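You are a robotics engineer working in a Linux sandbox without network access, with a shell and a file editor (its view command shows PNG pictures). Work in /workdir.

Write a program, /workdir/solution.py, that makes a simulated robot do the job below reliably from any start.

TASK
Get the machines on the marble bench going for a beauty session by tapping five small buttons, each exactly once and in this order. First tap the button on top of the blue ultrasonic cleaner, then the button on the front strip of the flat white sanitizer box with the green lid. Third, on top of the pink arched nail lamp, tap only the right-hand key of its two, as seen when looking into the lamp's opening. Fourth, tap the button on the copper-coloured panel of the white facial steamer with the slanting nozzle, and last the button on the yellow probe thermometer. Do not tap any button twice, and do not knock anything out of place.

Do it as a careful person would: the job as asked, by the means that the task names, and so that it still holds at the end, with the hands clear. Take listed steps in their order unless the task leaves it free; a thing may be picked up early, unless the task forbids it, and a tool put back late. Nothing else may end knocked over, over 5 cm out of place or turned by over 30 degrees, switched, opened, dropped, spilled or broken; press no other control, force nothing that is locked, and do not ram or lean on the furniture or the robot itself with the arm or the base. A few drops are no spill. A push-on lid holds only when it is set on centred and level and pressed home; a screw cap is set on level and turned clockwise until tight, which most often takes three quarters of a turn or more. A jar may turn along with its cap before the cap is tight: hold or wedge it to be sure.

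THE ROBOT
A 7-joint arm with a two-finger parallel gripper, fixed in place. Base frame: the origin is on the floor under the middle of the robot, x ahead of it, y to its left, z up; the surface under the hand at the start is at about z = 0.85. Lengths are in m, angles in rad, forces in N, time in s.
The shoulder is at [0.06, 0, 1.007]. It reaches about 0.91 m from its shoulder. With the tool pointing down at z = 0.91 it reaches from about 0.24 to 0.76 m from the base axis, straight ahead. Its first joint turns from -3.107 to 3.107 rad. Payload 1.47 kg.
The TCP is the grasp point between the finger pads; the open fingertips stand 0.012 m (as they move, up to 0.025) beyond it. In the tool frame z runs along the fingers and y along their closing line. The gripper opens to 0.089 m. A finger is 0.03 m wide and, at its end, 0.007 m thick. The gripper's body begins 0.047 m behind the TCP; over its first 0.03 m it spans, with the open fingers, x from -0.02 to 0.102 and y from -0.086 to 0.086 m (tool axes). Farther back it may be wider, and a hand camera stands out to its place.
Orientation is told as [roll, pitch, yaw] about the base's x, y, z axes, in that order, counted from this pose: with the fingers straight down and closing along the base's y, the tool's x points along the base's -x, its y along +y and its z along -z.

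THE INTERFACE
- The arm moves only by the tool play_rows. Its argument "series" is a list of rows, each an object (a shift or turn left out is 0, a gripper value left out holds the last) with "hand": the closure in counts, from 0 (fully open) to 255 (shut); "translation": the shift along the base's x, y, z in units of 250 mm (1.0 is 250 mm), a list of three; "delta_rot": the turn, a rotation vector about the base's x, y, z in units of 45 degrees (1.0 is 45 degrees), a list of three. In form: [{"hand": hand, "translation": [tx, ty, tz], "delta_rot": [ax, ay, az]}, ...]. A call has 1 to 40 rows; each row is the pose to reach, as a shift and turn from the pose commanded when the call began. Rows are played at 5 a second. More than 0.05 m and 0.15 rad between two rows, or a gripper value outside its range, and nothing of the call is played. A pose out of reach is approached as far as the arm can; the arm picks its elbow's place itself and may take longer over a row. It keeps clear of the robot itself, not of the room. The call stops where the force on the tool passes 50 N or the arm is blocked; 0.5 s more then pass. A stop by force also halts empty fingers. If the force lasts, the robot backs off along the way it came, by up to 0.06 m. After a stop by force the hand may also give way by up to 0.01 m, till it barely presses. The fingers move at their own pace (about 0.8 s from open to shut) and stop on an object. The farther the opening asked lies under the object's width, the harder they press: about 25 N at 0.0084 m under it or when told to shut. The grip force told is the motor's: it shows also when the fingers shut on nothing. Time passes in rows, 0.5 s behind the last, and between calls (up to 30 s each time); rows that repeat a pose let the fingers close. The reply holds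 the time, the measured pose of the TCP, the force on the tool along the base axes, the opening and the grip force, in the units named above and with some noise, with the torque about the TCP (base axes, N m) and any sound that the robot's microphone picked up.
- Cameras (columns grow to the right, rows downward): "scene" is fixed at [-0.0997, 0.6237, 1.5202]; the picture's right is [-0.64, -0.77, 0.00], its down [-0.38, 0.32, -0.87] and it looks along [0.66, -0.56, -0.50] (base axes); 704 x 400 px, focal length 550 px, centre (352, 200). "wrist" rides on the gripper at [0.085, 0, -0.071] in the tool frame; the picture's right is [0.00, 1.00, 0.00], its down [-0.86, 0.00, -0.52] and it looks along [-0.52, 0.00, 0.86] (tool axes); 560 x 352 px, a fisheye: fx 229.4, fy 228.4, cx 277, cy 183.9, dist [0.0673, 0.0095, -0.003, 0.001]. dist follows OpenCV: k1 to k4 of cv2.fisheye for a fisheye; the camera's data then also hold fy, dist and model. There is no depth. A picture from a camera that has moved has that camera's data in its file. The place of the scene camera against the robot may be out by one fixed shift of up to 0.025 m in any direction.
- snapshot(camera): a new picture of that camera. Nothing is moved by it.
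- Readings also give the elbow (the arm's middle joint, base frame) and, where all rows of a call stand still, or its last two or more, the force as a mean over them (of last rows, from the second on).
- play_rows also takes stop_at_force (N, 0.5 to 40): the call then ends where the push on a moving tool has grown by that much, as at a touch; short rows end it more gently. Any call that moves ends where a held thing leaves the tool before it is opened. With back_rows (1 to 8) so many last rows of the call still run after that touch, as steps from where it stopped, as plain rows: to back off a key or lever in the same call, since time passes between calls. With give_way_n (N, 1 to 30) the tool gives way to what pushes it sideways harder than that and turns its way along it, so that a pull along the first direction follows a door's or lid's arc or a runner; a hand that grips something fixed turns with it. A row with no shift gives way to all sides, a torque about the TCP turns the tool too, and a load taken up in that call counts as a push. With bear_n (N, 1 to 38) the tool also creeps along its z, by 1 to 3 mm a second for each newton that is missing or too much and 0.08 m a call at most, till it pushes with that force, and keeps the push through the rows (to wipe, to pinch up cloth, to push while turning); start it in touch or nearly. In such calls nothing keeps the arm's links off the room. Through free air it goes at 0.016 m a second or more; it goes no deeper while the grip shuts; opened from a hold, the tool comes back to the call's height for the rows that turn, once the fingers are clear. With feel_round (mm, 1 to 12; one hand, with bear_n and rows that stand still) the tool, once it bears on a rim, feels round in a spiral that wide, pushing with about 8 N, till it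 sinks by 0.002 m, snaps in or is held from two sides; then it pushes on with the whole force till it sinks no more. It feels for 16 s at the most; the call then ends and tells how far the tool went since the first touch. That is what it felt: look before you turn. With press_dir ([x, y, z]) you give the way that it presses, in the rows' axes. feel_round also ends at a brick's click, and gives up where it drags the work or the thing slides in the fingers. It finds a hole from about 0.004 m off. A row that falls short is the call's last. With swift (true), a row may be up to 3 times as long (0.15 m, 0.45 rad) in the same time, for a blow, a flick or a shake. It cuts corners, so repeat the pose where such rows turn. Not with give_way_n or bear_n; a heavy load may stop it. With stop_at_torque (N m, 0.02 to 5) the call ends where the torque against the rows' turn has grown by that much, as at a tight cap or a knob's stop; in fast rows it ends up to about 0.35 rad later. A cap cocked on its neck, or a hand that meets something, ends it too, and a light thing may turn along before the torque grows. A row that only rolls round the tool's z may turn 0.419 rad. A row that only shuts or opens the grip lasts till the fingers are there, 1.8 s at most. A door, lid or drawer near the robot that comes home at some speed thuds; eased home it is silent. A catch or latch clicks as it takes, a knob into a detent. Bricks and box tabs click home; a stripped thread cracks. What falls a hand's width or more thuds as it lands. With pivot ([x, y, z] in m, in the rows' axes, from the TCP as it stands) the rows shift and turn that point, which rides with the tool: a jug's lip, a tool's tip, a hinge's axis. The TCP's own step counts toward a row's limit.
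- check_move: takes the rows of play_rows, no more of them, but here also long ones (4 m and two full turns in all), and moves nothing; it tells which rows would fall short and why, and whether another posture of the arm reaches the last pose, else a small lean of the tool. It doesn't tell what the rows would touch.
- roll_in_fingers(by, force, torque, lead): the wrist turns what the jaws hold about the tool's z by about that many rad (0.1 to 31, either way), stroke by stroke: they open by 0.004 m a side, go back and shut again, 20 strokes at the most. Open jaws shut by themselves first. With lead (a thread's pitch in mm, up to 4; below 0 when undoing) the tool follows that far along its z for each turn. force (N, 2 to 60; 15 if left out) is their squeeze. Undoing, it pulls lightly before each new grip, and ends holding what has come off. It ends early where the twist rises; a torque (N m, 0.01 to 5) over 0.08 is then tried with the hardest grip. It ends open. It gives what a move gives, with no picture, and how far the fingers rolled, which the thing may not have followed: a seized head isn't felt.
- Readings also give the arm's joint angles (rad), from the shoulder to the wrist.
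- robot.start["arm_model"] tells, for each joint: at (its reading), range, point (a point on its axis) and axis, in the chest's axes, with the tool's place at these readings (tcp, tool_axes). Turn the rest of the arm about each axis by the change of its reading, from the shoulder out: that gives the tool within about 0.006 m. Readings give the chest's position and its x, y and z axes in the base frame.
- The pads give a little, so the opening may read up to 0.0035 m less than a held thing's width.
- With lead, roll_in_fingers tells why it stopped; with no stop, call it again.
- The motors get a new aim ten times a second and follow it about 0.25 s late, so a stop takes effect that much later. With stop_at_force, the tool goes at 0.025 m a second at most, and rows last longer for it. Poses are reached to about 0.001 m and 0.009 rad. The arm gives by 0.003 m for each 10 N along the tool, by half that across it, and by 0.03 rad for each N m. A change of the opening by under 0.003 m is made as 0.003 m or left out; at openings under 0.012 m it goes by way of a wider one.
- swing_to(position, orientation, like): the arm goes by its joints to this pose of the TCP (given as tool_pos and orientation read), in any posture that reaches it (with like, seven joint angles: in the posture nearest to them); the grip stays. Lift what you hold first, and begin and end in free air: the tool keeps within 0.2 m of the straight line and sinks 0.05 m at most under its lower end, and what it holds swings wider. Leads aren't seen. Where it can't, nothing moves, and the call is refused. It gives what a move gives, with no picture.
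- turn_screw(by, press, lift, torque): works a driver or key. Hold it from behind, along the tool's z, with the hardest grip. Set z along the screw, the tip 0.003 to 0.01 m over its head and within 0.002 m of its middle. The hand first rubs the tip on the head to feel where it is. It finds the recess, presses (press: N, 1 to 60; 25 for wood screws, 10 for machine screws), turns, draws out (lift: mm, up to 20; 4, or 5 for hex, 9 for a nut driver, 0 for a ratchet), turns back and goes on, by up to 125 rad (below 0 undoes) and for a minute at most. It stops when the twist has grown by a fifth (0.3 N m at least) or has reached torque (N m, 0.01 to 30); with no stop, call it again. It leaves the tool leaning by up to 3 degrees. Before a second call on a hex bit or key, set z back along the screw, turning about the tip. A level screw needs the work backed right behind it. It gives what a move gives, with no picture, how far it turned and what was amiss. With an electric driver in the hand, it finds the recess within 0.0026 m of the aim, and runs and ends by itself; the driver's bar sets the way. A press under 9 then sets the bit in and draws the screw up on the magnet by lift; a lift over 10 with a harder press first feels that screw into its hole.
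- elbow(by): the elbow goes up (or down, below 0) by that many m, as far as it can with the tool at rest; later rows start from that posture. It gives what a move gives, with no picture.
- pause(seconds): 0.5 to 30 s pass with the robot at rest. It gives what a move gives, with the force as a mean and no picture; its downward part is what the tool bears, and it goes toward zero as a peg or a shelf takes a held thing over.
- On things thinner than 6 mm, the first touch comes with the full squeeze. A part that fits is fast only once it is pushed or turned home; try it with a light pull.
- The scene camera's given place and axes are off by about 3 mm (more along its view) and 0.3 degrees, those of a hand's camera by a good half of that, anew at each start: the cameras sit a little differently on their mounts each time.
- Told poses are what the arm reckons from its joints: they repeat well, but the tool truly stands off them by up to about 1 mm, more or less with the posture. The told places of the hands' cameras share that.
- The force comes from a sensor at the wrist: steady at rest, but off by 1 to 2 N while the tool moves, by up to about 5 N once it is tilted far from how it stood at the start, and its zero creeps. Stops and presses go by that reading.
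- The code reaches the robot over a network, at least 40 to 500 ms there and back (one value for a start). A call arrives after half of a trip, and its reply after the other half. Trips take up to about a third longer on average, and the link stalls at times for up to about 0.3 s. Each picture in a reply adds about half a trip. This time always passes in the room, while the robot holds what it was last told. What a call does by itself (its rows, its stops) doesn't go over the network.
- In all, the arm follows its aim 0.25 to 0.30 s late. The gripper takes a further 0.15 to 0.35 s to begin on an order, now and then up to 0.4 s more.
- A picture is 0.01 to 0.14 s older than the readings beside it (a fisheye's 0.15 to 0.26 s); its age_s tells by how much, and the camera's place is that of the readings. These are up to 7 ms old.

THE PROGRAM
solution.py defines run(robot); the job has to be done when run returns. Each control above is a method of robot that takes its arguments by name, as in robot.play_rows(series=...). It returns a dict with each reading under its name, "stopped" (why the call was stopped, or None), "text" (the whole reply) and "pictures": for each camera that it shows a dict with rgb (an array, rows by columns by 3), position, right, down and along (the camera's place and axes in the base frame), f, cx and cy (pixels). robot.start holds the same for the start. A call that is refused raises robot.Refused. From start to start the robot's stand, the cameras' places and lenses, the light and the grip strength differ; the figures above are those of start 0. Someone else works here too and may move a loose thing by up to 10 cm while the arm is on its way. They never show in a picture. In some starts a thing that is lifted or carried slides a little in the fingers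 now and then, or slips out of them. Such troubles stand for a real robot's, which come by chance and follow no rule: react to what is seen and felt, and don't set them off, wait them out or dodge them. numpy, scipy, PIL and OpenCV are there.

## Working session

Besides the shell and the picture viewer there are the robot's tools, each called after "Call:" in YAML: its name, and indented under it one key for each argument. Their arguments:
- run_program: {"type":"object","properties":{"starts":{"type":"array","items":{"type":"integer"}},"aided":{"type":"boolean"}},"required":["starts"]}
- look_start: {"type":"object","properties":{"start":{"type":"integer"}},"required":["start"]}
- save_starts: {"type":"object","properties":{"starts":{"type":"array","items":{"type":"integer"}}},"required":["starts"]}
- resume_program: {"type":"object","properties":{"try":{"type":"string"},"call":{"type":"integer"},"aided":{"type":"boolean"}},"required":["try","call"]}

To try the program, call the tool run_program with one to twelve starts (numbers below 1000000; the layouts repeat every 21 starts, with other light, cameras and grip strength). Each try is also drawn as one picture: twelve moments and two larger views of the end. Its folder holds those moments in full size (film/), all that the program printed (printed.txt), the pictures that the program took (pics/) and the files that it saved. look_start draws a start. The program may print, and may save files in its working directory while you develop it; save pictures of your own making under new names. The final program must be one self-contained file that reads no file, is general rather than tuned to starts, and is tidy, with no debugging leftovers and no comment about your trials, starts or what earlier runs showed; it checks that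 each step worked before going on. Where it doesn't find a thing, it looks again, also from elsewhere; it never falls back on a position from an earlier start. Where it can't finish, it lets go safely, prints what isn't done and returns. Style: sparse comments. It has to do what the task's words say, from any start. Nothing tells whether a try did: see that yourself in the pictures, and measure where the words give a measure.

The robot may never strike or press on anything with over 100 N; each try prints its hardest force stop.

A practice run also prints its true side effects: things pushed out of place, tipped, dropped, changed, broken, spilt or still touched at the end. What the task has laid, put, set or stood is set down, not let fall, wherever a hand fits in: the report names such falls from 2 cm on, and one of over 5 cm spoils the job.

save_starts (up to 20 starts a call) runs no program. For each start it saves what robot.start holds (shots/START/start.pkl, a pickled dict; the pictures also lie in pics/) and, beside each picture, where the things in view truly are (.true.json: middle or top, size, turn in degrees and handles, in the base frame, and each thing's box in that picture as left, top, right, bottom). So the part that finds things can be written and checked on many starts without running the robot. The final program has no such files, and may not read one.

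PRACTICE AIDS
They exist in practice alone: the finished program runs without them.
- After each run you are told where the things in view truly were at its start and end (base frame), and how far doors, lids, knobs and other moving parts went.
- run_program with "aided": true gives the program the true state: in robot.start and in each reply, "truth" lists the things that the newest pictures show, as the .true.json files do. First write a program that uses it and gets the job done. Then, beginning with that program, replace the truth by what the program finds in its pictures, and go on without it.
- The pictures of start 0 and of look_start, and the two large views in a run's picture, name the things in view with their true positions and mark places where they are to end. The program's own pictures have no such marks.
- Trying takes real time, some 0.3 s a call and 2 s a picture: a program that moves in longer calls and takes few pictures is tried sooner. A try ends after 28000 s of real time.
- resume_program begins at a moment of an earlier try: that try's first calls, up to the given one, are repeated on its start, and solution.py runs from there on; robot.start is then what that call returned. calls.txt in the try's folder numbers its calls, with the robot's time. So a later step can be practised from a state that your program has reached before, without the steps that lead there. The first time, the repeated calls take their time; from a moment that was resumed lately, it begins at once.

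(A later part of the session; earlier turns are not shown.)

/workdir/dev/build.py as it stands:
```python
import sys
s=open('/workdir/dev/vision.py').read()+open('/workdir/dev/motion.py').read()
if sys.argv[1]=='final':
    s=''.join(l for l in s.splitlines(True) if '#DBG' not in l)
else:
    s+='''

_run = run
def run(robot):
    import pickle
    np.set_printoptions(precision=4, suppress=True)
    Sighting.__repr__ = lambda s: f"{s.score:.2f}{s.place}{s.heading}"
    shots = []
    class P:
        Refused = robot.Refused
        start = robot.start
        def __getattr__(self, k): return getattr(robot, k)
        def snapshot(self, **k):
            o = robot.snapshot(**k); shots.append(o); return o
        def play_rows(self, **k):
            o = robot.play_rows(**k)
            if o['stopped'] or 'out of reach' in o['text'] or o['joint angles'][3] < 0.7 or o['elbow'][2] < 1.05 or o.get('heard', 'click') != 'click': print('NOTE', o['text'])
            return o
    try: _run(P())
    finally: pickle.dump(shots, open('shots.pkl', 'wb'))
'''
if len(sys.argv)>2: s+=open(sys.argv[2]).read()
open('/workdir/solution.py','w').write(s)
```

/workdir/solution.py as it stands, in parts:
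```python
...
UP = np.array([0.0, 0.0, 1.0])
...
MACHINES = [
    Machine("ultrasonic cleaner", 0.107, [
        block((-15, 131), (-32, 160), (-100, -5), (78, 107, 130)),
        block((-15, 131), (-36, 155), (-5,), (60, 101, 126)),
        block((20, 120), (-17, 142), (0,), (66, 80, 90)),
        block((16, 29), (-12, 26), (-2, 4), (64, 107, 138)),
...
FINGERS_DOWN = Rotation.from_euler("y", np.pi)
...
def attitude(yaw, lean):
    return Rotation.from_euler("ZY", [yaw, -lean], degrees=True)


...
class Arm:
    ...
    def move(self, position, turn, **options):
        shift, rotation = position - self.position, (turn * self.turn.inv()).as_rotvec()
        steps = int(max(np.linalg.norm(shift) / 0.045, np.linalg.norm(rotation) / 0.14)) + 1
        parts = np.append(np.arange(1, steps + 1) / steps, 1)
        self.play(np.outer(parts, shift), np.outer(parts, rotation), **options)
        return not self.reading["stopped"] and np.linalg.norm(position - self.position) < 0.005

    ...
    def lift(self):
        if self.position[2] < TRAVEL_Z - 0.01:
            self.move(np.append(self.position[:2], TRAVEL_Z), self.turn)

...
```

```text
truly, at the end (base frame, m): ultrasonic cleaner start button middle [0.578, 0.484, 0.955], slid to -0.0 (shut 0.0, open 0.003); ultraviolet sanitizer start button middle [0.58, 0.23, 0.893], slid to -0.0 (shut 0.0, open 0.003); nail lamp long cure button middle [0.617, 0.04, 0.95], slid to -0.0 (shut 0.0, open 0.003); facial steamer power button middle [0.586, -0.325, 0.873], slid to -0.0 (shut 0.0, open 0.003); bath thermometer power button middle [0.547, -0.375, 0.866], slid to -0.0 (shut 0.0, open 0.003); facial steamer middle [0.661, -0.325, 0.958], turned -90.0 degrees; bath thermometer middle [0.547, -0.438, 0.856], turned -90.0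 degrees; diffuser cover middle [0.652, -0.475, 0.934], turned -90.0 degrees; scent diffuser power button middle [0.589, -0.472, 0.866], slid to -0.0 (shut 0.0, open 0.003); scent diffuser middle [0.65, -0.475, 0.888], turned -90.0 degrees; wax warmer middle [0.645, -0.15, 0.899], turned -90.0 degrees; wax warmer dial middle [0.553, -0.124, 0.886], turned to 0.0 degrees (shut 0.0, open 180.0); vitamin tablet middle [0.497, -0.57, 0.866], turned -90.0 degrees; vitamin tablet middle [0.518, -0.579, 0.866], turned -90.0 degrees; vitamin tablet middle [0.476, -0.579, 0.866], turned -90.0 degrees; facial steamer cord middle [0.814, -0.325, 0.871]
truly, parts that move: ultrasonic cleaner start button slides from 0 (shut) to 3 (open) mm: -0 at the start, -0 to 1.9 on the way, -0 at the end; ultraviolet sanitizer start button slides from 0 (shut) to 3 (open) mm: -0 at the start, -0 to 1.8 on the way, -0 at the end; nail lamp long cure button slides from 0 (shut) to 3 (open) mm: -0 at the start, -0 to 3 on the way, -0 at the end; facial steamer power button slides from 0 (shut) to 3 (open) mm: -0 at the start, -0 to 2.5 on the way, -0 at the end; wax warmer dial turns from 0 (shut) to 180 (open) degrees: 0 at the start, 0 to 0 on the way, 0 at the end; nail lamp short cure button slides from 0 (shut) to 3 (open) mm: -0 at the start, -0 to -0 on the way, -0 at the end; bath thermometer power button slides from 0 (shut) to 3 (open) mm: -0 at the start, -0 to 1.9 on the way, -0 at the end; scent diffuser power button slides from 0 (shut) to 3 (open) mm: -0 at the start, -0 to -0 on the way, -0 at the end
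ultrasonic cleaner guess 0.68[0.58   0.4838 0.957 ]0 whole 0.67[0.5785 0.4863 0.957 ]0 first 0.98[0.5785 0.4857 0.957 ]0 second 0.95[0.5785 0.4851 0.957 ]0 0.6
  -4.7:0.1  -2.2:0.1  -0.5:-0.1  1.0:1.3  2.4:2.1  again 0.98[0.5785 0.4857 0.957 ]0 -0.30 0.82
Tapped the ultrasonic cleaner (clicks heard: 1, seen running: yes).
sanitizer box guess 0.59[0.582  0.2298 0.895 ]0 whole 0.75[0.5795 0.2313 0.895 ]0 first 0.93[0.5807 0.2301 0.895 ]0 second 0.92[0.5801 0.2295 0.895 ]0 0.8
  -4.5:-0.2  -2.5:-0.4  -0.2:-0.2  1.3:0.9  2.6:2.3  again 0.92[0.5807 0.2301 0.895 ]0 -0.65 0.08
Tapped the sanitizer box (clicks heard: 1, seen running: yes).
nail lamp guess 0.59[0.6185 0.0395 0.952 ]0 whole 0.68[0.6185 0.041  0.952 ]0 first 0.93[0.6185 0.0404 0.952 ]0 second 0.89[0.6185 0.0398 0.952 ]0 0.6
  -4.1:0.1  -2.6:-0.2  -0.2:-0.2  1.2:0.6  2.6:1.6  3.9:2.6  again 0.93[0.6179 0.0398 0.952 ]0 -0.68 0.36
Tapped the nail lamp (clicks heard: 1, seen running: yes).
facial steamer guess 0.82[ 0.584  -0.3265  0.873 ]0 whole 0.80[ 0.583  -0.3265  0.873 ]3 first 0.91[ 0.5842 -0.3265  0.873 ]3 second 0.91[ 0.5842 -0.3265  0.873 ]3 0.0
  -4.1:0.4  -1.9:0.2  -0.1:1.2  1.4:2.4  again 0.92[ 0.5848 -0.3265  0.873 ]3 -0.30 0.75
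Tapped the facial steamer (clicks heard: 1, seen running: yes).
thermometer guess 0.82[ 0.55   -0.3785  0.868 ]0 whole 0.86[ 0.5485 -0.377   0.868 ]0 first 0.98[ 0.5485 -0.377   0.868 ]0 second 0.98[ 0.5479 -0.3764  0.868 ]0 0.8
  -4.5:0.0  -2.8:0.3  -0.4:0.5  0.9:1.4  2.8:2.6  again 0.97[ 0.5485 -0.377   0.868 ]0 -0.02 -0.20
Tapped the thermometer (clicks heard: 1, seen running: yes).

start 106: the program ran to its end; ended at 143 s after 69 calls; force stops 0; side effects: none; picture: runs/012_start106/film.png
truly, at the start (base frame, m): ultrasonic cleaner start button middle [0.578, 0.384, 0.955], slid to -0.0 (shut 0.0, open 0.003); ultraviolet sanitizer start button middle [0.58, 0.13, 0.893], slid to -0.0 (shut 0.0, open 0.003); nail lamp long cure button middle [0.617, -0.06, 0.95], slid to -0.0 (shut 0.0, open 0.003); facial steamer power button middle [0.585, -0.425, 0.873], slid to -0.0 (shut 0.0, open 0.003); bath thermometer power button middle [0.547, -0.475, 0.866], slid to -0.0 (shut 0.0, open 0.003); toothbrush middle [0.437, 0.106, 0.858], turned -90.0 degrees; comb middle [0.477, 0.105, 0.852], turned -90.0 degrees; powder brush middle [0.522, 0.106, 0.862], turned -90.0 degrees; bangle middle [0.462, 0.25, 0.854], turned 0.0 degrees; nail lamp short cure button middle [0.617, -0.02, 0.95], slid to -0.0 (shut 0.0, open 0.003); rinse cup middle [0.472, -0.155, 0.893], turned -90.0 degrees; finger ring middle [0.497, 0.328, 0.857], turned -90.0 degrees; trinket dish middle [0.477, 0.35, 0.857], turned -90.0 degrees; ultraviolet sanitizer lid middle [0.651, 0.201, 0.909], turned to -0.0 degrees (shut 0.0, open 105.0); finger ring middle [0.457, 0.372, 0.857], turned -90.0 degrees
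truly, at the end (base frame, m): ultrasonic cleaner start button middle [0.578, 0.384, 0.955], slid to -0.0 (shut 0.0, open 0.003); ultraviolet sanitizer start button middle [0.58, 0.13, 0.893], slid to -0.0 (shut 0.0, open 0.003); nail lamp long cure button middle [0.617, -0.06, 0.95], slid to -0.0 (shut 0.0, open 0.003); facial steamer power button middle [0.585, -0.425, 0.873], slid to -0.0 (shut 0.0, open 0.003); bath thermometer power button middle [0.547, -0.475, 0.866], slid to -0.0 (shut 0.0, open 0.003); facial steamer middle [0.66, -0.425, 0.958], turned -90.0 degrees; bath thermometer middle [0.547, -0.538, 0.856], turned -90.0 degrees; diffuser cover middle [0.652, -0.575, 0.934], turned -90.0 degrees; wax warmer dial middle [0.553, -0.224, 0.886], turned to 0.0 degrees (shut 0.0, open 180.0); scent diffuser power button middle [0.589, -0.572, 0.866], slid to -0.0 (shut 0.0, open 0.003); wax warmer middle [0.645, -0.25, 0.899], turned -90.0 degrees; scent diffuser middle [0.65, -0.575, 0.888], turned -90.0 degrees; rinse cup middle [0.472, -0.155, 0.893], turned -90.0 degrees; vitamin tablet middle [0.497, -0.67, 0.866], turned -90.0 degrees; vitamin tablet middle [0.518, -0.679, 0.866], turned -90.0 degrees; vitamin tablet middle [0.476, -0.679, 0.866], turned -90.0 degrees
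truly, parts that move: ultrasonic cleaner start button slides from 0 (shut) to 3 (open) mm: -0 at the start, -0 to 2 on the way, -0 at the end; ultraviolet sanitizer start button slides from 0 (shut) to 3 (open) mm: -0 at the start, -0 to 2.5 on the way, -0 at the end; nail lamp long cure button slides from 0 (shut) to 3 (open) mm: -0 at the start, -0 to 2.3 on the way, -0 at the end; facial steamer power button slides from 0 (shut) to 3 (open) mm: -0 at the start, -0 to 1.9 on the way, -0 at the end; bath thermometer power button slides from 0 (shut) to 3 (open) mm: -0 at the start, -0 to 2.5 on the way, -0 at the end; nail lamp short cure button slides from 0 (shut) to 3 (open) mm: -0 at the start, -0 to -0 on the way, -0 at the end; ultraviolet sanitizer lid turns from 0 (shut) to 105 (open) degrees: -0 at the start, -0 to -0 on the way, -0 at the end; wax warmer dial turns from 0 (shut) to 180 (open) degrees: 0 at the start, 0 to 0 on the way, 0 at the end
ultrasonic cleaner guess 0.70[0.5765 0.3828 0.957 ]0 whole 0.68[0.579  0.3853 0.957 ]0 first 0.98[0.5784 0.3841 0.957 ]0 second 0.97[0.5772 0.3847 0.957 ]0 1.3
  -4.2:0.2  -2.4:0.1  -0.6:-0.2  1.0:1.6  2.2:2.6  again 0.99[0.5784 0.3841 0.957 ]0 -0.25 0.82
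Tapped the ultrasonic cleaner (clicks heard: 1, seen running: yes).
sanitizer box guess 0.58[0.578  0.1283 0.895 ]0 whole 0.75[0.5805 0.1298 0.895 ]0 first 0.93[0.5805 0.128  0.895 ]0 second 0.92[0.5799 0.1298 0.895 ]0 1.9
  -3.9:0.3  -1.9:0.3  -0.1:0.2  1.1:1.9  3.1:3.2  again 0.93[0.5799 0.1292 0.895 ]0 -0.61 0.07
Tapped the sanitizer box (clicks heard: 1, seen running: yes).
nail lamp guess 0.56[ 0.615  -0.0591  0.952 ]0 whole 0.60[ 0.618  -0.0601  0.952 ]0 first 0.93[ 0.6168 -0.0607  0.952 ]0 second 0.89[ 0.6162 -0.0595  0.952 ]0 1.3
  -4.2:0.1  -1.9:-0.2  0.2:0.1  1.0:1.4  2.8:3.2  again 0.93[ 0.6168 -0.0607  0.952 ]0 -0.66 0.36
Tapped the nail lamp (clicks heard: 1, seen running: yes).
facial steamer guess 0.76[ 0.5765 -0.4251  0.873 ]3 whole 0.80[ 0.5795 -0.4266  0.873 ]3 first 0.91[ 0.5801 -0.4266  0.873 ]3 second 0.91[ 0.5819 -0.4254  0.873 ]3 2.2
  -3.3:0.1  -1.6:-0.2  0.7:0.0  1.9:1.0  3.6:1.5  again 0.91[ 0.5813 -0.4266  0.873 ]3 -0.33 0.71
Tapped the facial steamer (clicks heard: 1, seen running: yes).
thermometer guess 0.78[ 0.5435 -0.4771  0.868 ]0 whole 0.88[ 0.545  -0.4771  0.868 ]0 first 0.97[ 0.545  -0.4765  0.868 ]0 second 0.99[ 0.5462 -0.4747  0.868 ]0 2.2
  -3.8:-0.2  -2.0:-0.3  -0.1:-0.2  1.3:0.7  3.0:2.1  again 0.97[ 0.545  -0.4765  0.868 ]0 -0.02 -0.21
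Tapped the thermometer (clicks heard: 1, seen running: yes).

start 107: the program ran to its end; ended at 139 s after 72 calls; force stops 0; side effects: none; picture: runs/012_start107/film.png
truly, at the start (base frame, m): ultrasonic cleaner start button middle [0.578, 0.434, 0.955], slid to -0.0 (shut 0.0, open 0.003); ultraviolet sanitizer start button middle [0.58, 0.18, 0.893], slid to -0.0 (shut 0.0, open 0.003); nail lamp long cure button middle [0.617, -0.01, 0.95], slid to -0.0 (shut 0.0, open 0.003); facial steamer power button middle [0.585, -0.375, 0.873], slid to -0.0 (shut 0.0, open 0.003); bath thermometer power button middle [0.547, -0.425, 0.866], slid to -0.0 (shut 0.0, open 0.003); nail lamp short cure button middle [0.617, 0.03, 0.95], slid to -0.0 (shut 0.0, open 0.003); powder brush middle [0.522, 0.156, 0.862], turned -90.0 degrees; toothbrush middle [0.437, 0.156, 0.858], turned -90.0 degrees; rinse cup middle [0.472, -0.105, 0.893], turned -90.0 degrees; comb middle [0.477, 0.155, 0.852], turned -90.0 degrees; nail lamp middle [0.65, 0.01, 0.898], turned -90.0 degrees; gel nail stand middle [0.627, 0.01, 0.865], turned 0.0 degrees; ultraviolet sanitizer lid middle [0.651, 0.251, 0.909], turned to -0.0 degrees (shut 0.0, open 105.0); wax warmer dial middle [0.553, -0.174, 0.886], turned to 0.0 degrees (shut 0.0, open 180.0); bangle middle [0.462, 0.3, 0.854], turned 0.0 degrees; ultraviolet sanitizer middle [0.64, 0.25, 0.876], turned -90.0 degrees
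truly, at the end (base frame, m): ultrasonic cleaner start button middle [0.578, 0.434, 0.955], slid to -0.0 (shut 0.0, open 0.003); ultraviolet sanitizer start button middle [0.58, 0.18, 0.893], slid to -0.0 (shut 0.0, open 0.003); nail lamp long cure button middle [0.617, -0.01, 0.95], slid to -0.0 (shut 0.0, open 0.003); facial steamer power button middle [0.585, -0.375, 0.873], slid to -0.0 (shut 0.0, open 0.003); bath thermometer power button middle [0.547, -0.425, 0.866], slid to -0.0 (shut 0.0, open 0.003); facial steamer middle [0.66, -0.375, 0.958], turned -90.0 degrees; bath thermometer middle [0.547, -0.488, 0.856], turned -90.0 degrees; diffuser cover middle [0.652, -0.525, 0.934], turned -90.0 degrees; scent diffuser power button middle [0.589, -0.522, 0.866], slid to -0.0 (shut 0.0, open 0.003); scent diffuser middle [0.65, -0.525, 0.888], turned -90.0 degrees; wax warmer middle [0.645, -0.2, 0.899], turned -90.0 degrees; wax warmer dial middle [0.553, -0.174, 0.886], turned to 0.0 degrees (shut 0.0, open 180.0); vitamin tablet middle [0.497, -0.62, 0.866], turned -90.0 degrees; vitamin tablet middle [0.518, -0.629, 0.866], turned -90.0 degrees; vitamin tablet middle [0.476, -0.629, 0.866], turned -90.0 degrees; pill dispenser lid middle [0.498, -0.65, 0.887], turned to -0.0 degrees (shut 0.0, open 105.0)
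truly, parts that move: ultrasonic cleaner start button slides from 0 (shut) to 3 (open) mm: -0 at the start, -0 to 2.5 on the way, -0 at the end; ultraviolet sanitizer start button slides from 0 (shut) to 3 (open) mm: -0 at the start, -0 to 1.8 on the way, -0 at the end; nail lamp long cure button slides from 0 (shut) to 3 (open) mm: -0 at the start, -0 to 1.8 on the way, -0 at the end; facial steamer power button slides from 0 (shut) to 3 (open) mm: -0 at the start, -0 to 2.1 on the way, -0 at the end; bath thermometer power button slides from 0 (shut) to 3 (open) mm: -0 at the start, -0 to 3 on the way, -0 at the end; nail lamp short cure button slides from 0 (shut) to 3 (open) mm: -0 at the start, -0 to -0 on the way, -0 at the end; ultraviolet sanitizer lid turns from 0 (shut) to 105 (open) degrees: -0 at the start, -0 to -0 on the way, -0 at the end; wax warmer dial turns from 0 (shut) to 180 (open) degrees: 0 at the start, 0 to 0 on the way, 0 at the end
ultrasonic cleaner guess 0.66[0.5765 0.4321 0.957 ]0 whole 0.67[0.5765 0.4321 0.957 ]0 first 0.98[0.5765 0.4333 0.957 ]0 second 0.95[0.5777 0.4321 0.957 ]0 1.7
  -4.1:0.2  -2.3:0.3  -0.2:0.2  1.8:0.3  2.7:1.5  4.5:2.5  again 0.98[0.5765 0.4327 0.957 ]0 -0.37 0.92
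Tapped the ultrasonic cleaner (clicks heard: 1, seen running: yes).
sanitizer box guess 0.59[0.578  0.1775 0.895 ]0 whole 0.75[0.578 0.179 0.895]0 first 0.92[0.5786 0.1784 0.895 ]0 second 0.91[0.5792 0.1778 0.895 ]0 0.8
  -4.1:0.0  -2.1:-0.1  0.0:0.0  1.6:-0.1  3.4:1.8  again 0.93[0.5786 0.1784 0.895 ]0 -0.91 0.04
Tapped the sanitizer box (clicks heard: 1, seen running: yes).
nail lamp guess 0.55[ 0.614  -0.0119  0.952 ]0 whole 0.65[ 0.6155 -0.0104  0.952 ]0 first 0.92[ 0.6155 -0.011   0.952 ]0 second 0.86[ 0.6155 -0.0122  0.952 ]0 1.2
  -4.3:-0.1  -2.2:0.0  -0.2:-0.1  1.7:0.4  3.5:1.6  again 0.91[ 0.6155 -0.011   0.952 ]0 -0.87 0.34
Tapped the nail lamp (clicks heard: 1, seen running: yes).
facial steamer guess 0.78[ 0.5775 -0.3734  0.873 ]3 whole 0.80[ 0.5775 -0.3749  0.873 ]3 first 0.92[ 0.5793 -0.3749  0.873 ]3 second 0.91[ 0.5793 -0.3755  0.873 ]3 0.6
  -3.7:0.1  -2.4:0.1  -0.4:0.1  2.2:0.0  3.5:1.0  5.4:2.0  again 0.92[ 0.5793 -0.3749  0.873 ]3 -0.44 0.79
Tapped the facial steamer (clicks heard: 1, seen running: yes).
thermometer guess 0.80[ 0.545  -0.4244  0.868 ]0 whole 0.87[ 0.545  -0.4259  0.868 ]0 first 0.98[ 0.5444 -0.4253  0.868 ]0 second 0.98[ 0.5444 -0.4253  0.868 ]0 0.0
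  -3.6:0.0  -1.7:0.1  0.2:-0.1  2.0:0.5  3.5:1.6  5.0:3.1  again 0.98[ 0.5444 -0.4253  0.868 ]0 -0.02 -0.24
Tapped the thermometer (clicks heard: 1, seen running: yes).

start 108: the program ran to its end; ended at 119 s after 69 calls; force stops 0; side effects: none; picture: runs/012_start108/film.png
truly, at the start (base frame, m): ultrasonic cleaner start button middle [0.578, 0.484, 0.955], slid to -0.0 (shut 0.0, open 0.003); ultraviolet sanitizer start button middle [0.58, 0.23, 0.893], slid to -0.0 (shut 0.0, open 0.003); nail lamp long cure button middle [0.617, 0.04, 0.95], slid to -0.0 (shut 0.0, open 0.003); facial steamer power button middle [0.585, -0.325, 0.873], slid to -0.0 (shut 0.0, open 0.003); rinse cup middle [0.472, -0.055, 0.893], turned -90.0 degrees; nail lamp short cure button middle [0.617, 0.08, 0.95], slid to -0.0 (shut 0.0, open 0.003); wax warmer dial middle [0.553, -0.124, 0.886], turned to 0.0 degrees (shut 0.0, open 180.0); toothbrush middle [0.437, 0.206, 0.858], turned -90.0 degrees; nail lamp middle [0.65, 0.06, 0.898], turned -90.0 degrees; powder brush middle [0.522, 0.206, 0.862], turned -90.0 degrees; comb middle [0.477, 0.205, 0.852], turned -90.0 degrees; gel nail stand middle [0.627, 0.06, 0.865], turned 0.0 degrees
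truly, at the end (base frame, m): ultrasonic cleaner start button middle [0.578, 0.484, 0.955], slid to -0.0 (shut 0.0, open 0.003); ultraviolet sanitizer start button middle [0.58, 0.23, 0.893], slid to -0.0 (shut 0.0, open 0.003); nail lamp long cure button middle [0.617, 0.04, 0.95], slid to -0.0 (shut 0.0, open 0.003); facial steamer power button middle [0.586, -0.325, 0.873], slid to -0.0 (shut 0.0, open 0.003); bath thermometer power button middle [0.546, -0.375, 0.866], slid to -0.0 (shut 0.0, open 0.003); facial steamer middle [0.661, -0.325, 0.958], turned -90.0 degrees; bath thermometer middle [0.546, -0.437, 0.856], turned -90.0 degrees; diffuser cover middle [0.652, -0.475, 0.934], turned -90.0 degrees; scent diffuser power button middle [0.589, -0.472, 0.866], slid to -0.0 (shut 0.0, open 0.003); wax warmer middle [0.645, -0.15, 0.899], turned -90.0 degrees; scent diffuser middle [0.65, -0.475, 0.888], turned -90.0 degrees; wax warmer dial middle [0.553, -0.124, 0.886], turned to 0.0 degrees (shut 0.0, open 180.0); vitamin tablet middle [0.497, -0.57, 0.866], turned -90.0 degrees; vitamin tablet middle [0.518, -0.579, 0.866], turned -90.0 degrees; vitamin tablet middle [0.476, -0.579, 0.866], turned -90.0 degrees; facial steamer cord middle [0.814, -0.325, 0.871]
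truly, parts that move: ultrasonic cleaner start button slides from 0 (shut) to 3 (open) mm: -0 at the start, -0 to 2.1 on the way, -0 at the end; ultraviolet sanitizer start button slides from 0 (shut) to 3 (open) mm: -0 at the start, -0 to 2.4 on the way, -0 at the end; nail lamp long cure button slides from 0 (shut) to 3 (open) mm: -0 at the start, -0 to 2.7 on the way, -0 at the end; facial steamer power button slides from 0 (shut) to 3 (open) mm: -0 at the start, -0 to 3 on the way, -0 at the end; nail lamp short cure button slides from 0 (shut) to 3 (open) mm: -0 at the start, -0 to -0 on the way, -0 at the end; wax warmer dial turns from 0 (shut) to 180 (open) degrees: 0 at the start, 0 to 0 on the way, 0 at the end; bath thermometer power button slides from 0 (shut) to 3 (open) mm: -0 at the start, -0 to 2.6 on the way, -0 at the end; scent diffuser power button slides from 0 (shut) to 3 (open) mm: -0 at the start, -0 to -0 on the way, -0 at the end
ultrasonic cleaner guess 0.67[0.5815 0.4845 0.957 ]0 whole 0.65[0.5785 0.486  0.957 ]0 first 0.97[0.5785 0.486  0.957 ]0 second 0.93[0.5797 0.4848 0.957 ]0 1.7
  -4.1:0.1  -2.2:0.1  -0.1:0.0  1.1:1.3  2.4:2.2  again 0.98[0.5785 0.486  0.957 ]0 -0.31 0.91
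Tapped the ultrasonic cleaner (clicks heard: 1, seen running: yes).
sanitizer box guess 0.60[0.582 0.232 0.895]0 whole 0.75[0.5795 0.232  0.895 ]0 first 0.91[0.5807 0.2314 0.895 ]0 second 0.90[0.5807 0.2296 0.895 ]0 1.8
  -3.8:-0.1  -2.3:-0.3  0.0:-0.2  1.2:1.0  3.1:1.8  again 0.92[0.5807 0.2302 0.895 ]0 -0.79 0.03
Tapped the sanitizer box (clicks heard: 1, seen running: yes).
nail lamp guess 0.59[0.62   0.0385 0.952 ]0 whole 0.70[0.6185 0.0425 0.952 ]0 first 0.93[0.6179 0.0419 0.952 ]0 second 0.88[0.6179 0.0401 0.952 ]0 1.8
  -4.0:-0.2  -2.2:-0.1  0.0:-0.1  1.6:1.3  3.2:2.2  again 0.92[0.6179 0.0401 0.952 ]0 -0.78 0.40
Tapped the nail lamp (clicks heard: 1, seen running: yes).
facial steamer guess 0.83[ 0.584  -0.3245  0.873 ]0 whole 0.78[ 0.5825 -0.323   0.873 ]0 first 0.91[ 0.5837 -0.3242  0.873 ]0 second 0.92[ 0.5831 -0.3248  0.873 ]0 0.8
  -4.2:0.0  -2.3:0.0  -0.1:-0.2  1.1:1.4  3.3:2.7  again 0.91[ 0.5837 -0.3242  0.873 ]0 -0.35 0.82
Tapped the facial steamer (clicks heard: 1, seen running: yes).
thermometer guess 0.82[ 0.55  -0.375  0.868]0 whole 0.86[ 0.5485 -0.375   0.868 ]0 first 0.98[ 0.5485 -0.375   0.868 ]0 second 0.98[ 0.5473 -0.3744  0.868 ]0 1.3
  -4.2:0.0  -2.1:-0.1  -0.1:0.0  1.5:1.0  3.3:2.2  again 0.98[ 0.5473 -0.3738  0.868 ]0 -0.02 -0.22
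Tapped the thermometer (clicks heard: 1, seen running: yes).

start 109: the program ran to its end; ended at 149 s after 68 calls; force stops 0; side effects: none; picture: runs/012_start109/film.png
truly, at the start (base frame, m): ultrasonic cleaner start button middle [0.578, 0.384, 0.955], slid to -0.0 (shut 0.0, open 0.003); ultraviolet sanitizer start button middle [0.58, 0.13, 0.893], slid to -0.0 (shut 0.0, open 0.003); nail lamp long cure button middle [0.617, -0.06, 0.95], slid to -0.0 (shut 0.0, open 0.003); facial steamer power button middle [0.585, -0.425, 0.873], slid to -0.0 (shut 0.0, open 0.003); nail lamp short cure button middle [0.617, -0.02, 0.95], slid to -0.0 (shut 0.0, open 0.003); rinse cup middle [0.472, -0.155, 0.893], turned -90.0 degrees; toothbrush middle [0.437, 0.106, 0.858], turned -90.0 degrees; powder brush middle [0.522, 0.106, 0.862], turned -90.0 degrees; comb middle [0.477, 0.105, 0.852], turned -90.0 degrees; nail lamp middle [0.65, -0.04, 0.898], turned -90.0 degrees; wax warmer dial middle [0.553, -0.224, 0.886], turned to 0.0 degrees (shut 0.0, open 180.0); gel nail stand middle [0.627, -0.04, 0.865], turned 0.0 degrees; bangle middle [0.462, 0.25, 0.854], turned 0.0 degrees
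truly, at the end (base frame, m): ultrasonic cleaner start button middle [0.578, 0.384, 0.955], slid to -0.0 (shut 0.0, open 0.003); ultraviolet sanitizer start button middle [0.58, 0.13, 0.893], slid to -0.0 (shut 0.0, open 0.003); nail lamp long cure button middle [0.617, -0.06, 0.95], slid to -0.0 (shut 0.0, open 0.003); facial steamer power button middle [0.586, -0.425, 0.873], slid to -0.0 (shut 0.0, open 0.003); bath thermometer power button middle [0.547, -0.475, 0.866], slid to -0.0 (shut 0.0, open 0.003); facial steamer middle [0.661, -0.425, 0.958], turned -90.0 degrees; bath thermometer middle [0.547, -0.538, 0.856], turned -90.0 degrees; diffuser cover middle [0.652, -0.575, 0.934], turned -90.0 degrees; scent diffuser power button middle [0.589, -0.572, 0.866], slid to -0.0 (shut 0.0, open 0.003); wax warmer dial middle [0.553, -0.224, 0.886], turned to 0.0 degrees (shut 0.0, open 180.0); wax warmer middle [0.645, -0.25, 0.899], turned -90.0 degrees; scent diffuser middle [0.65, -0.575, 0.888], turned -90.0 degrees; rinse cup middle [0.472, -0.155, 0.893], turned -90.0 degrees; vitamin tablet middle [0.497, -0.67, 0.866], turned -90.0 degrees; vitamin tablet middle [0.518, -0.679, 0.866], turned -90.0 degrees; vitamin tablet middle [0.476, -0.679, 0.866], turned -90.0 degrees
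truly, parts that move: ultrasonic cleaner start button slides from 0 (shut) to 3 (open) mm: -0 at the start, -0 to 2.7 on the way, -0 at the end; ultraviolet sanitizer start button slides from 0 (shut) to 3 (open) mm: -0 at the start, -0 to 2.3 on the way, -0 at the end; nail lamp long cure button slides from 0 (shut) to 3 (open) mm: -0 at the start, -0 to 2 on the way, -0 at the end; facial steamer power button slides from 0 (shut) to 3 (open) mm: -0 at the start, -0 to 2.6 on the way, -0 at the end; nail lamp short cure button slides from 0 (shut) to 3 (open) mm: -0 at the start, -0 to -0 on the way, -0 at the end; wax warmer dial turns from 0 (shut) to 180 (open) degrees: 0 at the start, 0 to 0 on the way, 0 at the end; bath thermometer power button slides from 0 (shut) to 3 (open) mm: -0 at the start, -0 to 2.3 on the way, -0 at the end; ultraviolet sanitizer lid turns from 0 (shut) to 105 (open) degrees: -0 at the start, -0 to -0 on the way, -0 at the end
ultrasonic cleaner guess 0.71[0.579  0.3822 0.957 ]0 whole 0.69[0.58   0.3847 0.957 ]0 first 0.98[0.5806 0.3835 0.957 ]0 second 0.97[0.5794 0.3847 0.957 ]0 1.7
  -4.3:0.2  -2.5:0.1  -1.1:0.9  0.1:2.3  1.7:4.0  again 0.98[0.58   0.3835 0.957 ]0 -0.26 0.86
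Tapped the ultrasonic cleaner (clicks heard: 1, seen running: yes).
sanitizer box guess 0.55[0.5795 0.1267 0.895 ]-3 whole 0.74[0.581  0.1282 0.895 ]0 first 0.93[0.581 0.127 0.895]0 second 0.92[0.5804 0.1276 0.895 ]0 0.8
  -3.7:-0.2  -1.7:-0.3  0.0:0.6  1.1:2.7  2.6:3.9  again 0.93[0.5804 0.127  0.895 ]0 -0.57 0.11
Tapped the sanitizer box (clicks heard: 1, seen running: yes).
nail lamp guess 0.56[ 0.6175 -0.06    0.952 ]0 whole 0.64[ 0.6175 -0.0625  0.952 ]0 first 0.94[ 0.6169 -0.0619  0.952 ]0 second 0.89[ 0.6169 -0.0613  0.952 ]0 0.6
  -4.2:-0.1  -2.6:-0.2  -0.9:0.0  0.3:1.5  1.8:2.9  again 0.94[ 0.6169 -0.0619  0.952 ]0 -0.65 0.34
Tapped the nail lamp (clicks heard: 1, seen running: yes).
facial steamer guess 0.77[ 0.5795 -0.426   0.873 ]3 whole 0.80[ 0.5795 -0.4275  0.873 ]3 first 0.91[ 0.5801 -0.4275  0.873 ]3 second 0.91[ 0.5819 -0.4263  0.873 ]3 2.2
  -3.7:0.2  -2.9:-0.0  -0.3:0.2  1.1:1.7  3.2:2.5  again 0.92[ 0.5807 -0.4269  0.873 ]3 -0.29 0.66
Tapped the facial steamer (clicks heard: 1, seen running: yes).
thermometer guess 0.76[ 0.545 -0.478  0.868]0 whole 0.86[ 0.545 -0.478  0.868]0 first 0.97[ 0.5456 -0.4774  0.868 ]0 second 0.98[ 0.5468 -0.4762  0.868 ]0 1.7
  -4.4:0.1  -2.4:0.1  -1.0:1.1  0.8:2.1  again 0.97[ 0.545 -0.478  0.868]0 -0.04 -0.19
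Tapped the thermometer (clicks heard: 1, seen running: yes).

start 110: the program ran to its end; ended at 125 s after 70 calls; force stops 0; side effects: none; picture: runs/012_start110/film.png
truly, at the start (base frame, m): ultrasonic cleaner start button middle [0.578, 0.434, 0.955], slid to -0.0 (shut 0.0, open 0.003); ultraviolet sanitizer start button middle [0.58, 0.18, 0.893], slid to -0.0 (shut 0.0, open 0.003); facial steamer power button middle [0.585, -0.375, 0.873], slid to -0.0 (shut 0.0, open 0.003); bath thermometer power button middle [0.547, -0.425, 0.866], slid to -0.0 (shut 0.0, open 0.003); rinse cup middle [0.472, -0.105, 0.893], turned -90.0 degrees; wax warmer dial middle [0.553, -0.174, 0.886], turned to 0.0 degrees (shut 0.0, open 180.0); bath thermometer middle [0.547, -0.488, 0.856], turned -90.0 degrees; facial steamer middle [0.66, -0.375, 0.958], turned -90.0 degrees; wax warmer middle [0.645, -0.2, 0.899], turned -90.0 degrees
truly, at the end (base frame, m): ultraviolet sanitizer start button middle [0.58, 0.18, 0.893], slid to -0.0 (shut 0.0, open 0.003); nail lamp long cure button middle [0.617, -0.01, 0.95], slid to -0.0 (shut 0.0, open 0.003); facial steamer power button middle [0.585, -0.375, 0.873], slid to -0.0 (shut 0.0, open 0.003); bath thermometer power button middle [0.547, -0.425, 0.866], slid to -0.0 (shut 0.0, open 0.003); facial steamer middle [0.66, -0.375, 0.958], turned -90.0 degrees; bath thermometer middle [0.547, -0.488, 0.856], turned -90.0 degrees; diffuser cover middle [0.652, -0.525, 0.934], turned -90.0 degrees; scent diffuser power button middle [0.589, -0.522, 0.866], slid to -0.0 (shut 0.0, open 0.003); wax warmer middle [0.645, -0.2, 0.899], turned -90.0 degrees; scent diffuser middle [0.65,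 -0.525, 0.888], turned -90.0 degrees; wax warmer dial middle [0.553, -0.174, 0.886], turned to 0.0 degrees (shut 0.0, open 180.0); vitamin tablet middle [0.497, -0.62, 0.866], turned -90.0 degrees; vitamin tablet middle [0.518, -0.629, 0.866], turned -90.0 degrees; vitamin tablet middle [0.476, -0.629, 0.866], turned -90.0 degrees; facial steamer cord middle [0.813, -0.375, 0.871]; pill dispenser lid middle [0.498, -0.65, 0.887], turned to -0.0 degrees (shut 0.0, open 105.0)
truly, parts that move: ultrasonic cleaner start button slides from 0 (shut) to 3 (open) mm: -0 at the start, -0 to 1.9 on the way, -0 at the end; ultraviolet sanitizer start button slides from 0 (shut) to 3 (open) mm: -0 at the start, -0 to 2.9 on the way, -0 at the end; facial steamer power button slides from 0 (shut) to 3 (open) mm: -0 at the start, -0 to 2.3 on the way, -0 at the end; bath thermometer power button slides from 0 (shut) to 3 (open) mm: -0 at the start, -0 to 3 on the way, -0 at the end; wax warmer dial turns from 0 (shut) to 180 (open) degrees: 0 at the start, 0 to 0 on the way, 0 at the end; nail lamp short cure button slides from 0 (shut) to 3 (open) mm: -0 at the start, -0 to -0 on the way, -0 at the end; nail lamp long cure button slides from 0 (shut) to 3 (open) mm: -0 at the start, -0 to 2.7 on the way, -0 at the end; ultraviolet sanitizer lid turns from 0 (shut) to 105 (open) degrees: -0 at the start, -0 to -0 on the way, -0 at the end
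ultrasonic cleaner guess 0.67[0.5805 0.4351 0.957 ]0 whole 0.70[0.5805 0.4351 0.957 ]0 first 0.98[0.5799 0.4351 0.957 ]0 second 0.96[0.5799 0.4339 0.957 ]0 1.2
  -3.7:0.2  -1.9:0.0  -0.1:1.2  0.8:2.6  1.7:4.2  again 0.98[0.5793 0.4345 0.957 ]0 -0.30 0.89
Tapped the ultrasonic cleaner (clicks heard: 1, seen running: yes).
sanitizer box guess 0.59[0.582  0.1811 0.895 ]0 whole 0.76[0.5805 0.1801 0.895 ]0 first 0.92[0.5811 0.1795 0.895 ]0 second 0.92[0.5817 0.1783 0.895 ]0 1.3
  -4.1:-0.1  -2.4:-0.1  -1.3:-0.1  0.3:1.6  1.7:3.2  2.9:4.7  again 0.93[0.5817 0.1789 0.895 ]0 -0.73 0.08
Tapped the sanitizer box (clicks heard: 1, seen running: yes).
nail lamp guess 0.55[ 0.6185 -0.0097  0.952 ]0 whole 0.68[ 0.6185 -0.0107  0.952 ]0 first 0.93[ 0.6179 -0.0113  0.952 ]0 second 0.88[ 0.6179 -0.0113  0.952 ]0 0.0
  -4.2:0.0  -2.2:0.1  -0.2:-0.1  1.0:1.1  2.6:2.1  again 0.93[ 0.6179 -0.0107  0.952 ]0 -0.79 0.37
Tapped the nail lamp (clicks heard: 1, seen running: yes).
facial steamer guess 0.80[ 0.5825 -0.3742  0.873 ]0 whole 0.79[ 0.5815 -0.3757  0.873 ]3 first 0.91[ 0.5827 -0.3763  0.873 ]3 second 0.92[ 0.5821 -0.3763  0.873 ]3 0.6
  -4.7:-0.0  -2.7:0.1  0.0:0.2  1.6:0.8  3.4:2.0  again 0.92[ 0.5815 -0.3757  0.873 ]3 -0.32 0.71
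Tapped the facial steamer (clicks heard: 1, seen running: yes).
thermometer guess 0.79[ 0.5475 -0.4267  0.868 ]0 whole 0.85[ 0.5475 -0.4267  0.868 ]0 first 0.98[ 0.5469 -0.4261  0.868 ]0 second 0.98[ 0.5463 -0.4261  0.868 ]0 0.6
  -4.1:0.0  -2.2:-0.1  -0.4:0.7  1.5:1.9  2.7:3.0  again 0.98[ 0.5463 -0.4261  0.868 ]0 -0.02 -0.24
Tapped the thermometer (clicks heard: 1, seen running: yes).

start 111: the program ran to its end; ended at 124 s after 72 calls; force stops 0; side effects: none; picture: runs/012_start111/film.png
truly, at the start (base frame, m): ultrasonic cleaner start button middle [0.578, 0.484, 0.955], slid to -0.0 (shut 0.0, open 0.003); ultraviolet sanitizer start button middle [0.58, 0.23, 0.893], slid to -0.0 (shut 0.0, open 0.003); nail lamp long cure button middle [0.617, 0.04, 0.95], slid to -0.0 (shut 0.0, open 0.003); facial steamer power button middle [0.585, -0.325, 0.873], slid to -0.0 (shut 0.0, open 0.003); bath thermometer power button middle [0.547, -0.375, 0.866], slid to -0.0 (shut 0.0, open 0.003); rinse cup middle [0.472, -0.055, 0.893], turned -90.0 degrees; nail lamp short cure button middle [0.617, 0.08, 0.95], slid to -0.0 (shut 0.0, open 0.003); toothbrush middle [0.437, 0.206, 0.858], turned -90.0 degrees; powder brush middle [0.522, 0.206, 0.862], turned -90.0 degrees; comb middle [0.477, 0.205, 0.852], turned -90.0 degrees; wax warmer dial middle [0.553, -0.124, 0.886], turned to 0.0 degrees (shut 0.0, open 180.0); nail lamp middle [0.65, 0.06, 0.898], turned -90.0 degrees; gel nail stand middle [0.627, 0.06, 0.865], turned 0.0 degrees; bangle middle [0.462, 0.35, 0.854], turned 0.0 degrees; wax warmer middle [0.645, -0.15, 0.899], turned -90.0 degrees; ultraviolet sanitizer lid middle [0.651, 0.301, 0.909], turned to -0.0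 degrees (shut 0.0, open 105.0)
truly, at the end (base frame, m): nail lamp long cure button middle [0.617, 0.04, 0.95], slid to -0.0 (shut 0.0, open 0.003); facial steamer power button middle [0.587, -0.325, 0.873], slid to -0.0 (shut 0.0, open 0.003); bath thermometer power button middle [0.547, -0.375, 0.866], slid to -0.0 (shut 0.0, open 0.003); facial steamer middle [0.662, -0.325, 0.958], turned -90.0 degrees; bath thermometer middle [0.547, -0.438, 0.856], turned -90.0 degrees; diffuser cover middle [0.652, -0.475, 0.934], turned -90.0 degrees; scent diffuser power button middle [0.589, -0.472, 0.866], slid to -0.0 (shut 0.0, open 0.003); wax warmer middle [0.645, -0.15, 0.899], turned -90.0 degrees; scent diffuser middle [0.65, -0.475, 0.888], turned -90.0 degrees; wax warmer dial middle [0.553, -0.124, 0.886], turned to 0.0 degrees (shut 0.0, open 180.0); vitamin tablet middle [0.497, -0.57, 0.866], turned -90.0 degrees; vitamin tablet middle [0.518, -0.579, 0.866], turned -90.0 degrees; facial steamer cord middle [0.815, -0.325, 0.871]; vitamin tablet middle [0.476, -0.579, 0.866], turned -90.0 degrees; rinse cup middle [0.472, -0.055, 0.893], turned -90.0 degrees; pill dispenser lid middle [0.498, -0.6, 0.887], turned to -0.0 degrees (shut 0.0, open 105.0)
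truly, parts that move: ultrasonic cleaner start button slides from 0 (shut) to 3 (open) mm: -0 at the start, -0 to 2.4 on the way, -0 at the end; ultraviolet sanitizer start button slides from 0 (shut) to 3 (open) mm: -0 at the start, -0 to 2.6 on the way, -0 at the end; nail lamp long cure button slides from 0 (shut) to 3 (open) mm: -0 at the start, -0 to 3 on the way, -0 at the end; facial steamer power button slides from 0 (shut) to 3 (open) mm: -0 at the start, -0 to 3 on the way, -0 at the end; bath thermometer power button slides from 0 (shut) to 3 (open) mm: -0 at the start, -0 to 2.8 on the way, -0 at the end; nail lamp short cure button slides from 0 (shut) to 3 (open) mm: -0 at the start, -0 to -0 on the way, -0 at the end; wax warmer dial turns from 0 (shut) to 180 (open) degrees: 0 at the start, 0 to 0 on the way, 0 at the end; ultraviolet sanitizer lid turns from 0 (shut) to 105 (open) degrees: -0 at the start, -0 to -0 on the way, -0 at the end
ultrasonic cleaner guess 0.67[0.579  0.4863 0.957 ]0 whole 0.68[0.579  0.4848 0.957 ]0 first 0.98[0.579  0.4854 0.957 ]0 second 0.96[0.5784 0.4848 0.957 ]0 0.8
  -4.3:0.2  -2.6:0.1  -0.6:0.1  0.7:1.5  2.1:3.3  3.2:4.1  again 0.98[0.5784 0.4836 0.957 ]0 -0.25 0.81
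Tapped the ultrasonic cleaner (clicks heard: 1, seen running: yes).
sanitizer box guess 0.59[0.5795 0.2313 0.895 ]0 whole 0.73[0.5795 0.2303 0.895 ]0 first 0.92[0.5807 0.2291 0.895 ]0 second 0.92[0.5801 0.2297 0.895 ]0 0.8
  -3.8:0.0  -1.8:0.2  0.2:-0.2  1.1:1.5  3.2:3.1  again 0.93[0.5795 0.2309 0.895 ]0 -0.54 0.06
Tapped the sanitizer box (clicks heard: 1, seen running: yes).
nail lamp guess 0.60[0.6185 0.0455 0.952 ]0 whole 0.67[0.617  0.0415 0.952 ]0 first 0.94[0.6176 0.0409 0.952 ]0 second 0.90[0.6176 0.0415 0.952 ]0 0.6
  -3.9:0.3  -2.5:0.2  -0.3:0.1  0.9:1.6  2.1:2.9  3.9:4.6  again 0.93[0.6176 0.0415 0.952 ]0 -0.64 0.39
Tapped the nail lamp (clicks heard: 1, seen running: yes).
facial steamer guess 0.81[ 0.5825 -0.3225  0.873 ]0 whole 0.78[ 0.5825 -0.324   0.873 ]3 first 0.90[ 0.5831 -0.324   0.873 ]3 second 0.91[ 0.5837 -0.3234  0.873 ]3 0.8
  -4.2:-0.2  -2.0:-0.1  -0.2:0.6  1.2:1.4  3.2:3.0  again 0.91[ 0.5849 -0.3234  0.873 ]3 -0.25 0.61
Tapped the facial steamer (clicks heard: 1, seen running: yes).
thermometer guess 0.78[ 0.5475 -0.3745  0.868 ]0 whole 0.86[ 0.5475 -0.3745  0.868 ]0 first 0.97[ 0.5475 -0.3739  0.868 ]0 second 0.98[ 0.5487 -0.3739  0.868 ]0 1.2
  -3.7:-0.1  -2.0:0.1  0.1:0.0  0.9:1.7  2.4:3.3  3.7:4.7  again 0.97[ 0.5481 -0.3739  0.868 ]0 -0.03 -0.17
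Tapped the thermometer (clicks heard: 1, seen running: yes).
```

```bash
cd /workdir && cp solution.py dev/sol_v2.py && cat > dev/shove.py <<'E'

_SH = {'ultrasonic cleaner': ((-.045, -.012, .92), (.065, 0), 50, 20),
       'sanitizer box': ((-.035, .03, .88), (.07, 0), 40, 0),
       'nail lamp': ((-.067, -.065, .89), (.05, 0), 15, 0),
       'facial steamer': ((-.02, .03, .91), (.075, 0), 0, 30),
       'thermometer': ((.035, -.025, .864), (-.085, 0.01), 0, 25)}
def _shove(arm, machine, b):
    (dx, dy, z), d, yaw, lean = _SH.pop(machine.name)
    p0, r0 = arm.position, arm.turn
    R = attitude(yaw, lean); d = np.r_[d, 0]
    p = np.array([b[0] + dx, b[1] + dy, z]) - (R * FINGERS_DOWN).apply([0, 0, .025])
    arm.lift(); arm.move(np.r_[p[:2] * .95, 1.06], R); arm.move(p + .05 * UP, R); arm.move(p, R, stop_at_force=10)
    arm.move(p + d, R, stop_at_force=25); arm.move(p + .7 * d, R); arm.move(np.r_[(p + .5 * d)[:2] * .95, 1.06], R)
    arm.move(np.r_[p0[:2], max(p0[2], 1.05)], r0); arm.move(p0, r0, stop_at_force=10)
    print('SHOVED', machine.name)
_run2 = run
def run(robot):
    global look_closely, tap, start_machine
    y = [t['centre'][1] for t in robot.start['truth'] if t['name'] == 'ultrasonic cleaner start button'][0]
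    mode = int(round((y - .434) / .05)); print('mode', mode)
    B = dict(zip([m.name for m in MACHINES], np.array([(0.578,0.434),(0.58,0.18),(0.617,-0.01),(0.583,-0.375),(0.547,-0.425)]) + [0, .05 * mode]))
    def wrap(f):
        def g(arm, machine, x):
            if machine.name in _SH: _shove(arm, machine, B[machine.name])
            return f(arm, machine, x)
        return g
    if mode == 1: start_machine = wrap(start_machine)
    if mode == -1: look_closely = wrap(look_closely)
    if mode == 0: tap = wrap(tap)
    _run2(robot)
E
sed -i "s/print('NOTE', o\['text'\])/print('NOTE', o['stopped'], o['tool_pos'], o['joint angles'], o['elbow'], o.get('heard'), 'out of reach' in o['text'])/" dev/build.py; python dev/build.py dbg dev/shove.py && python -c "import solution"
```

```text
(no output)
```

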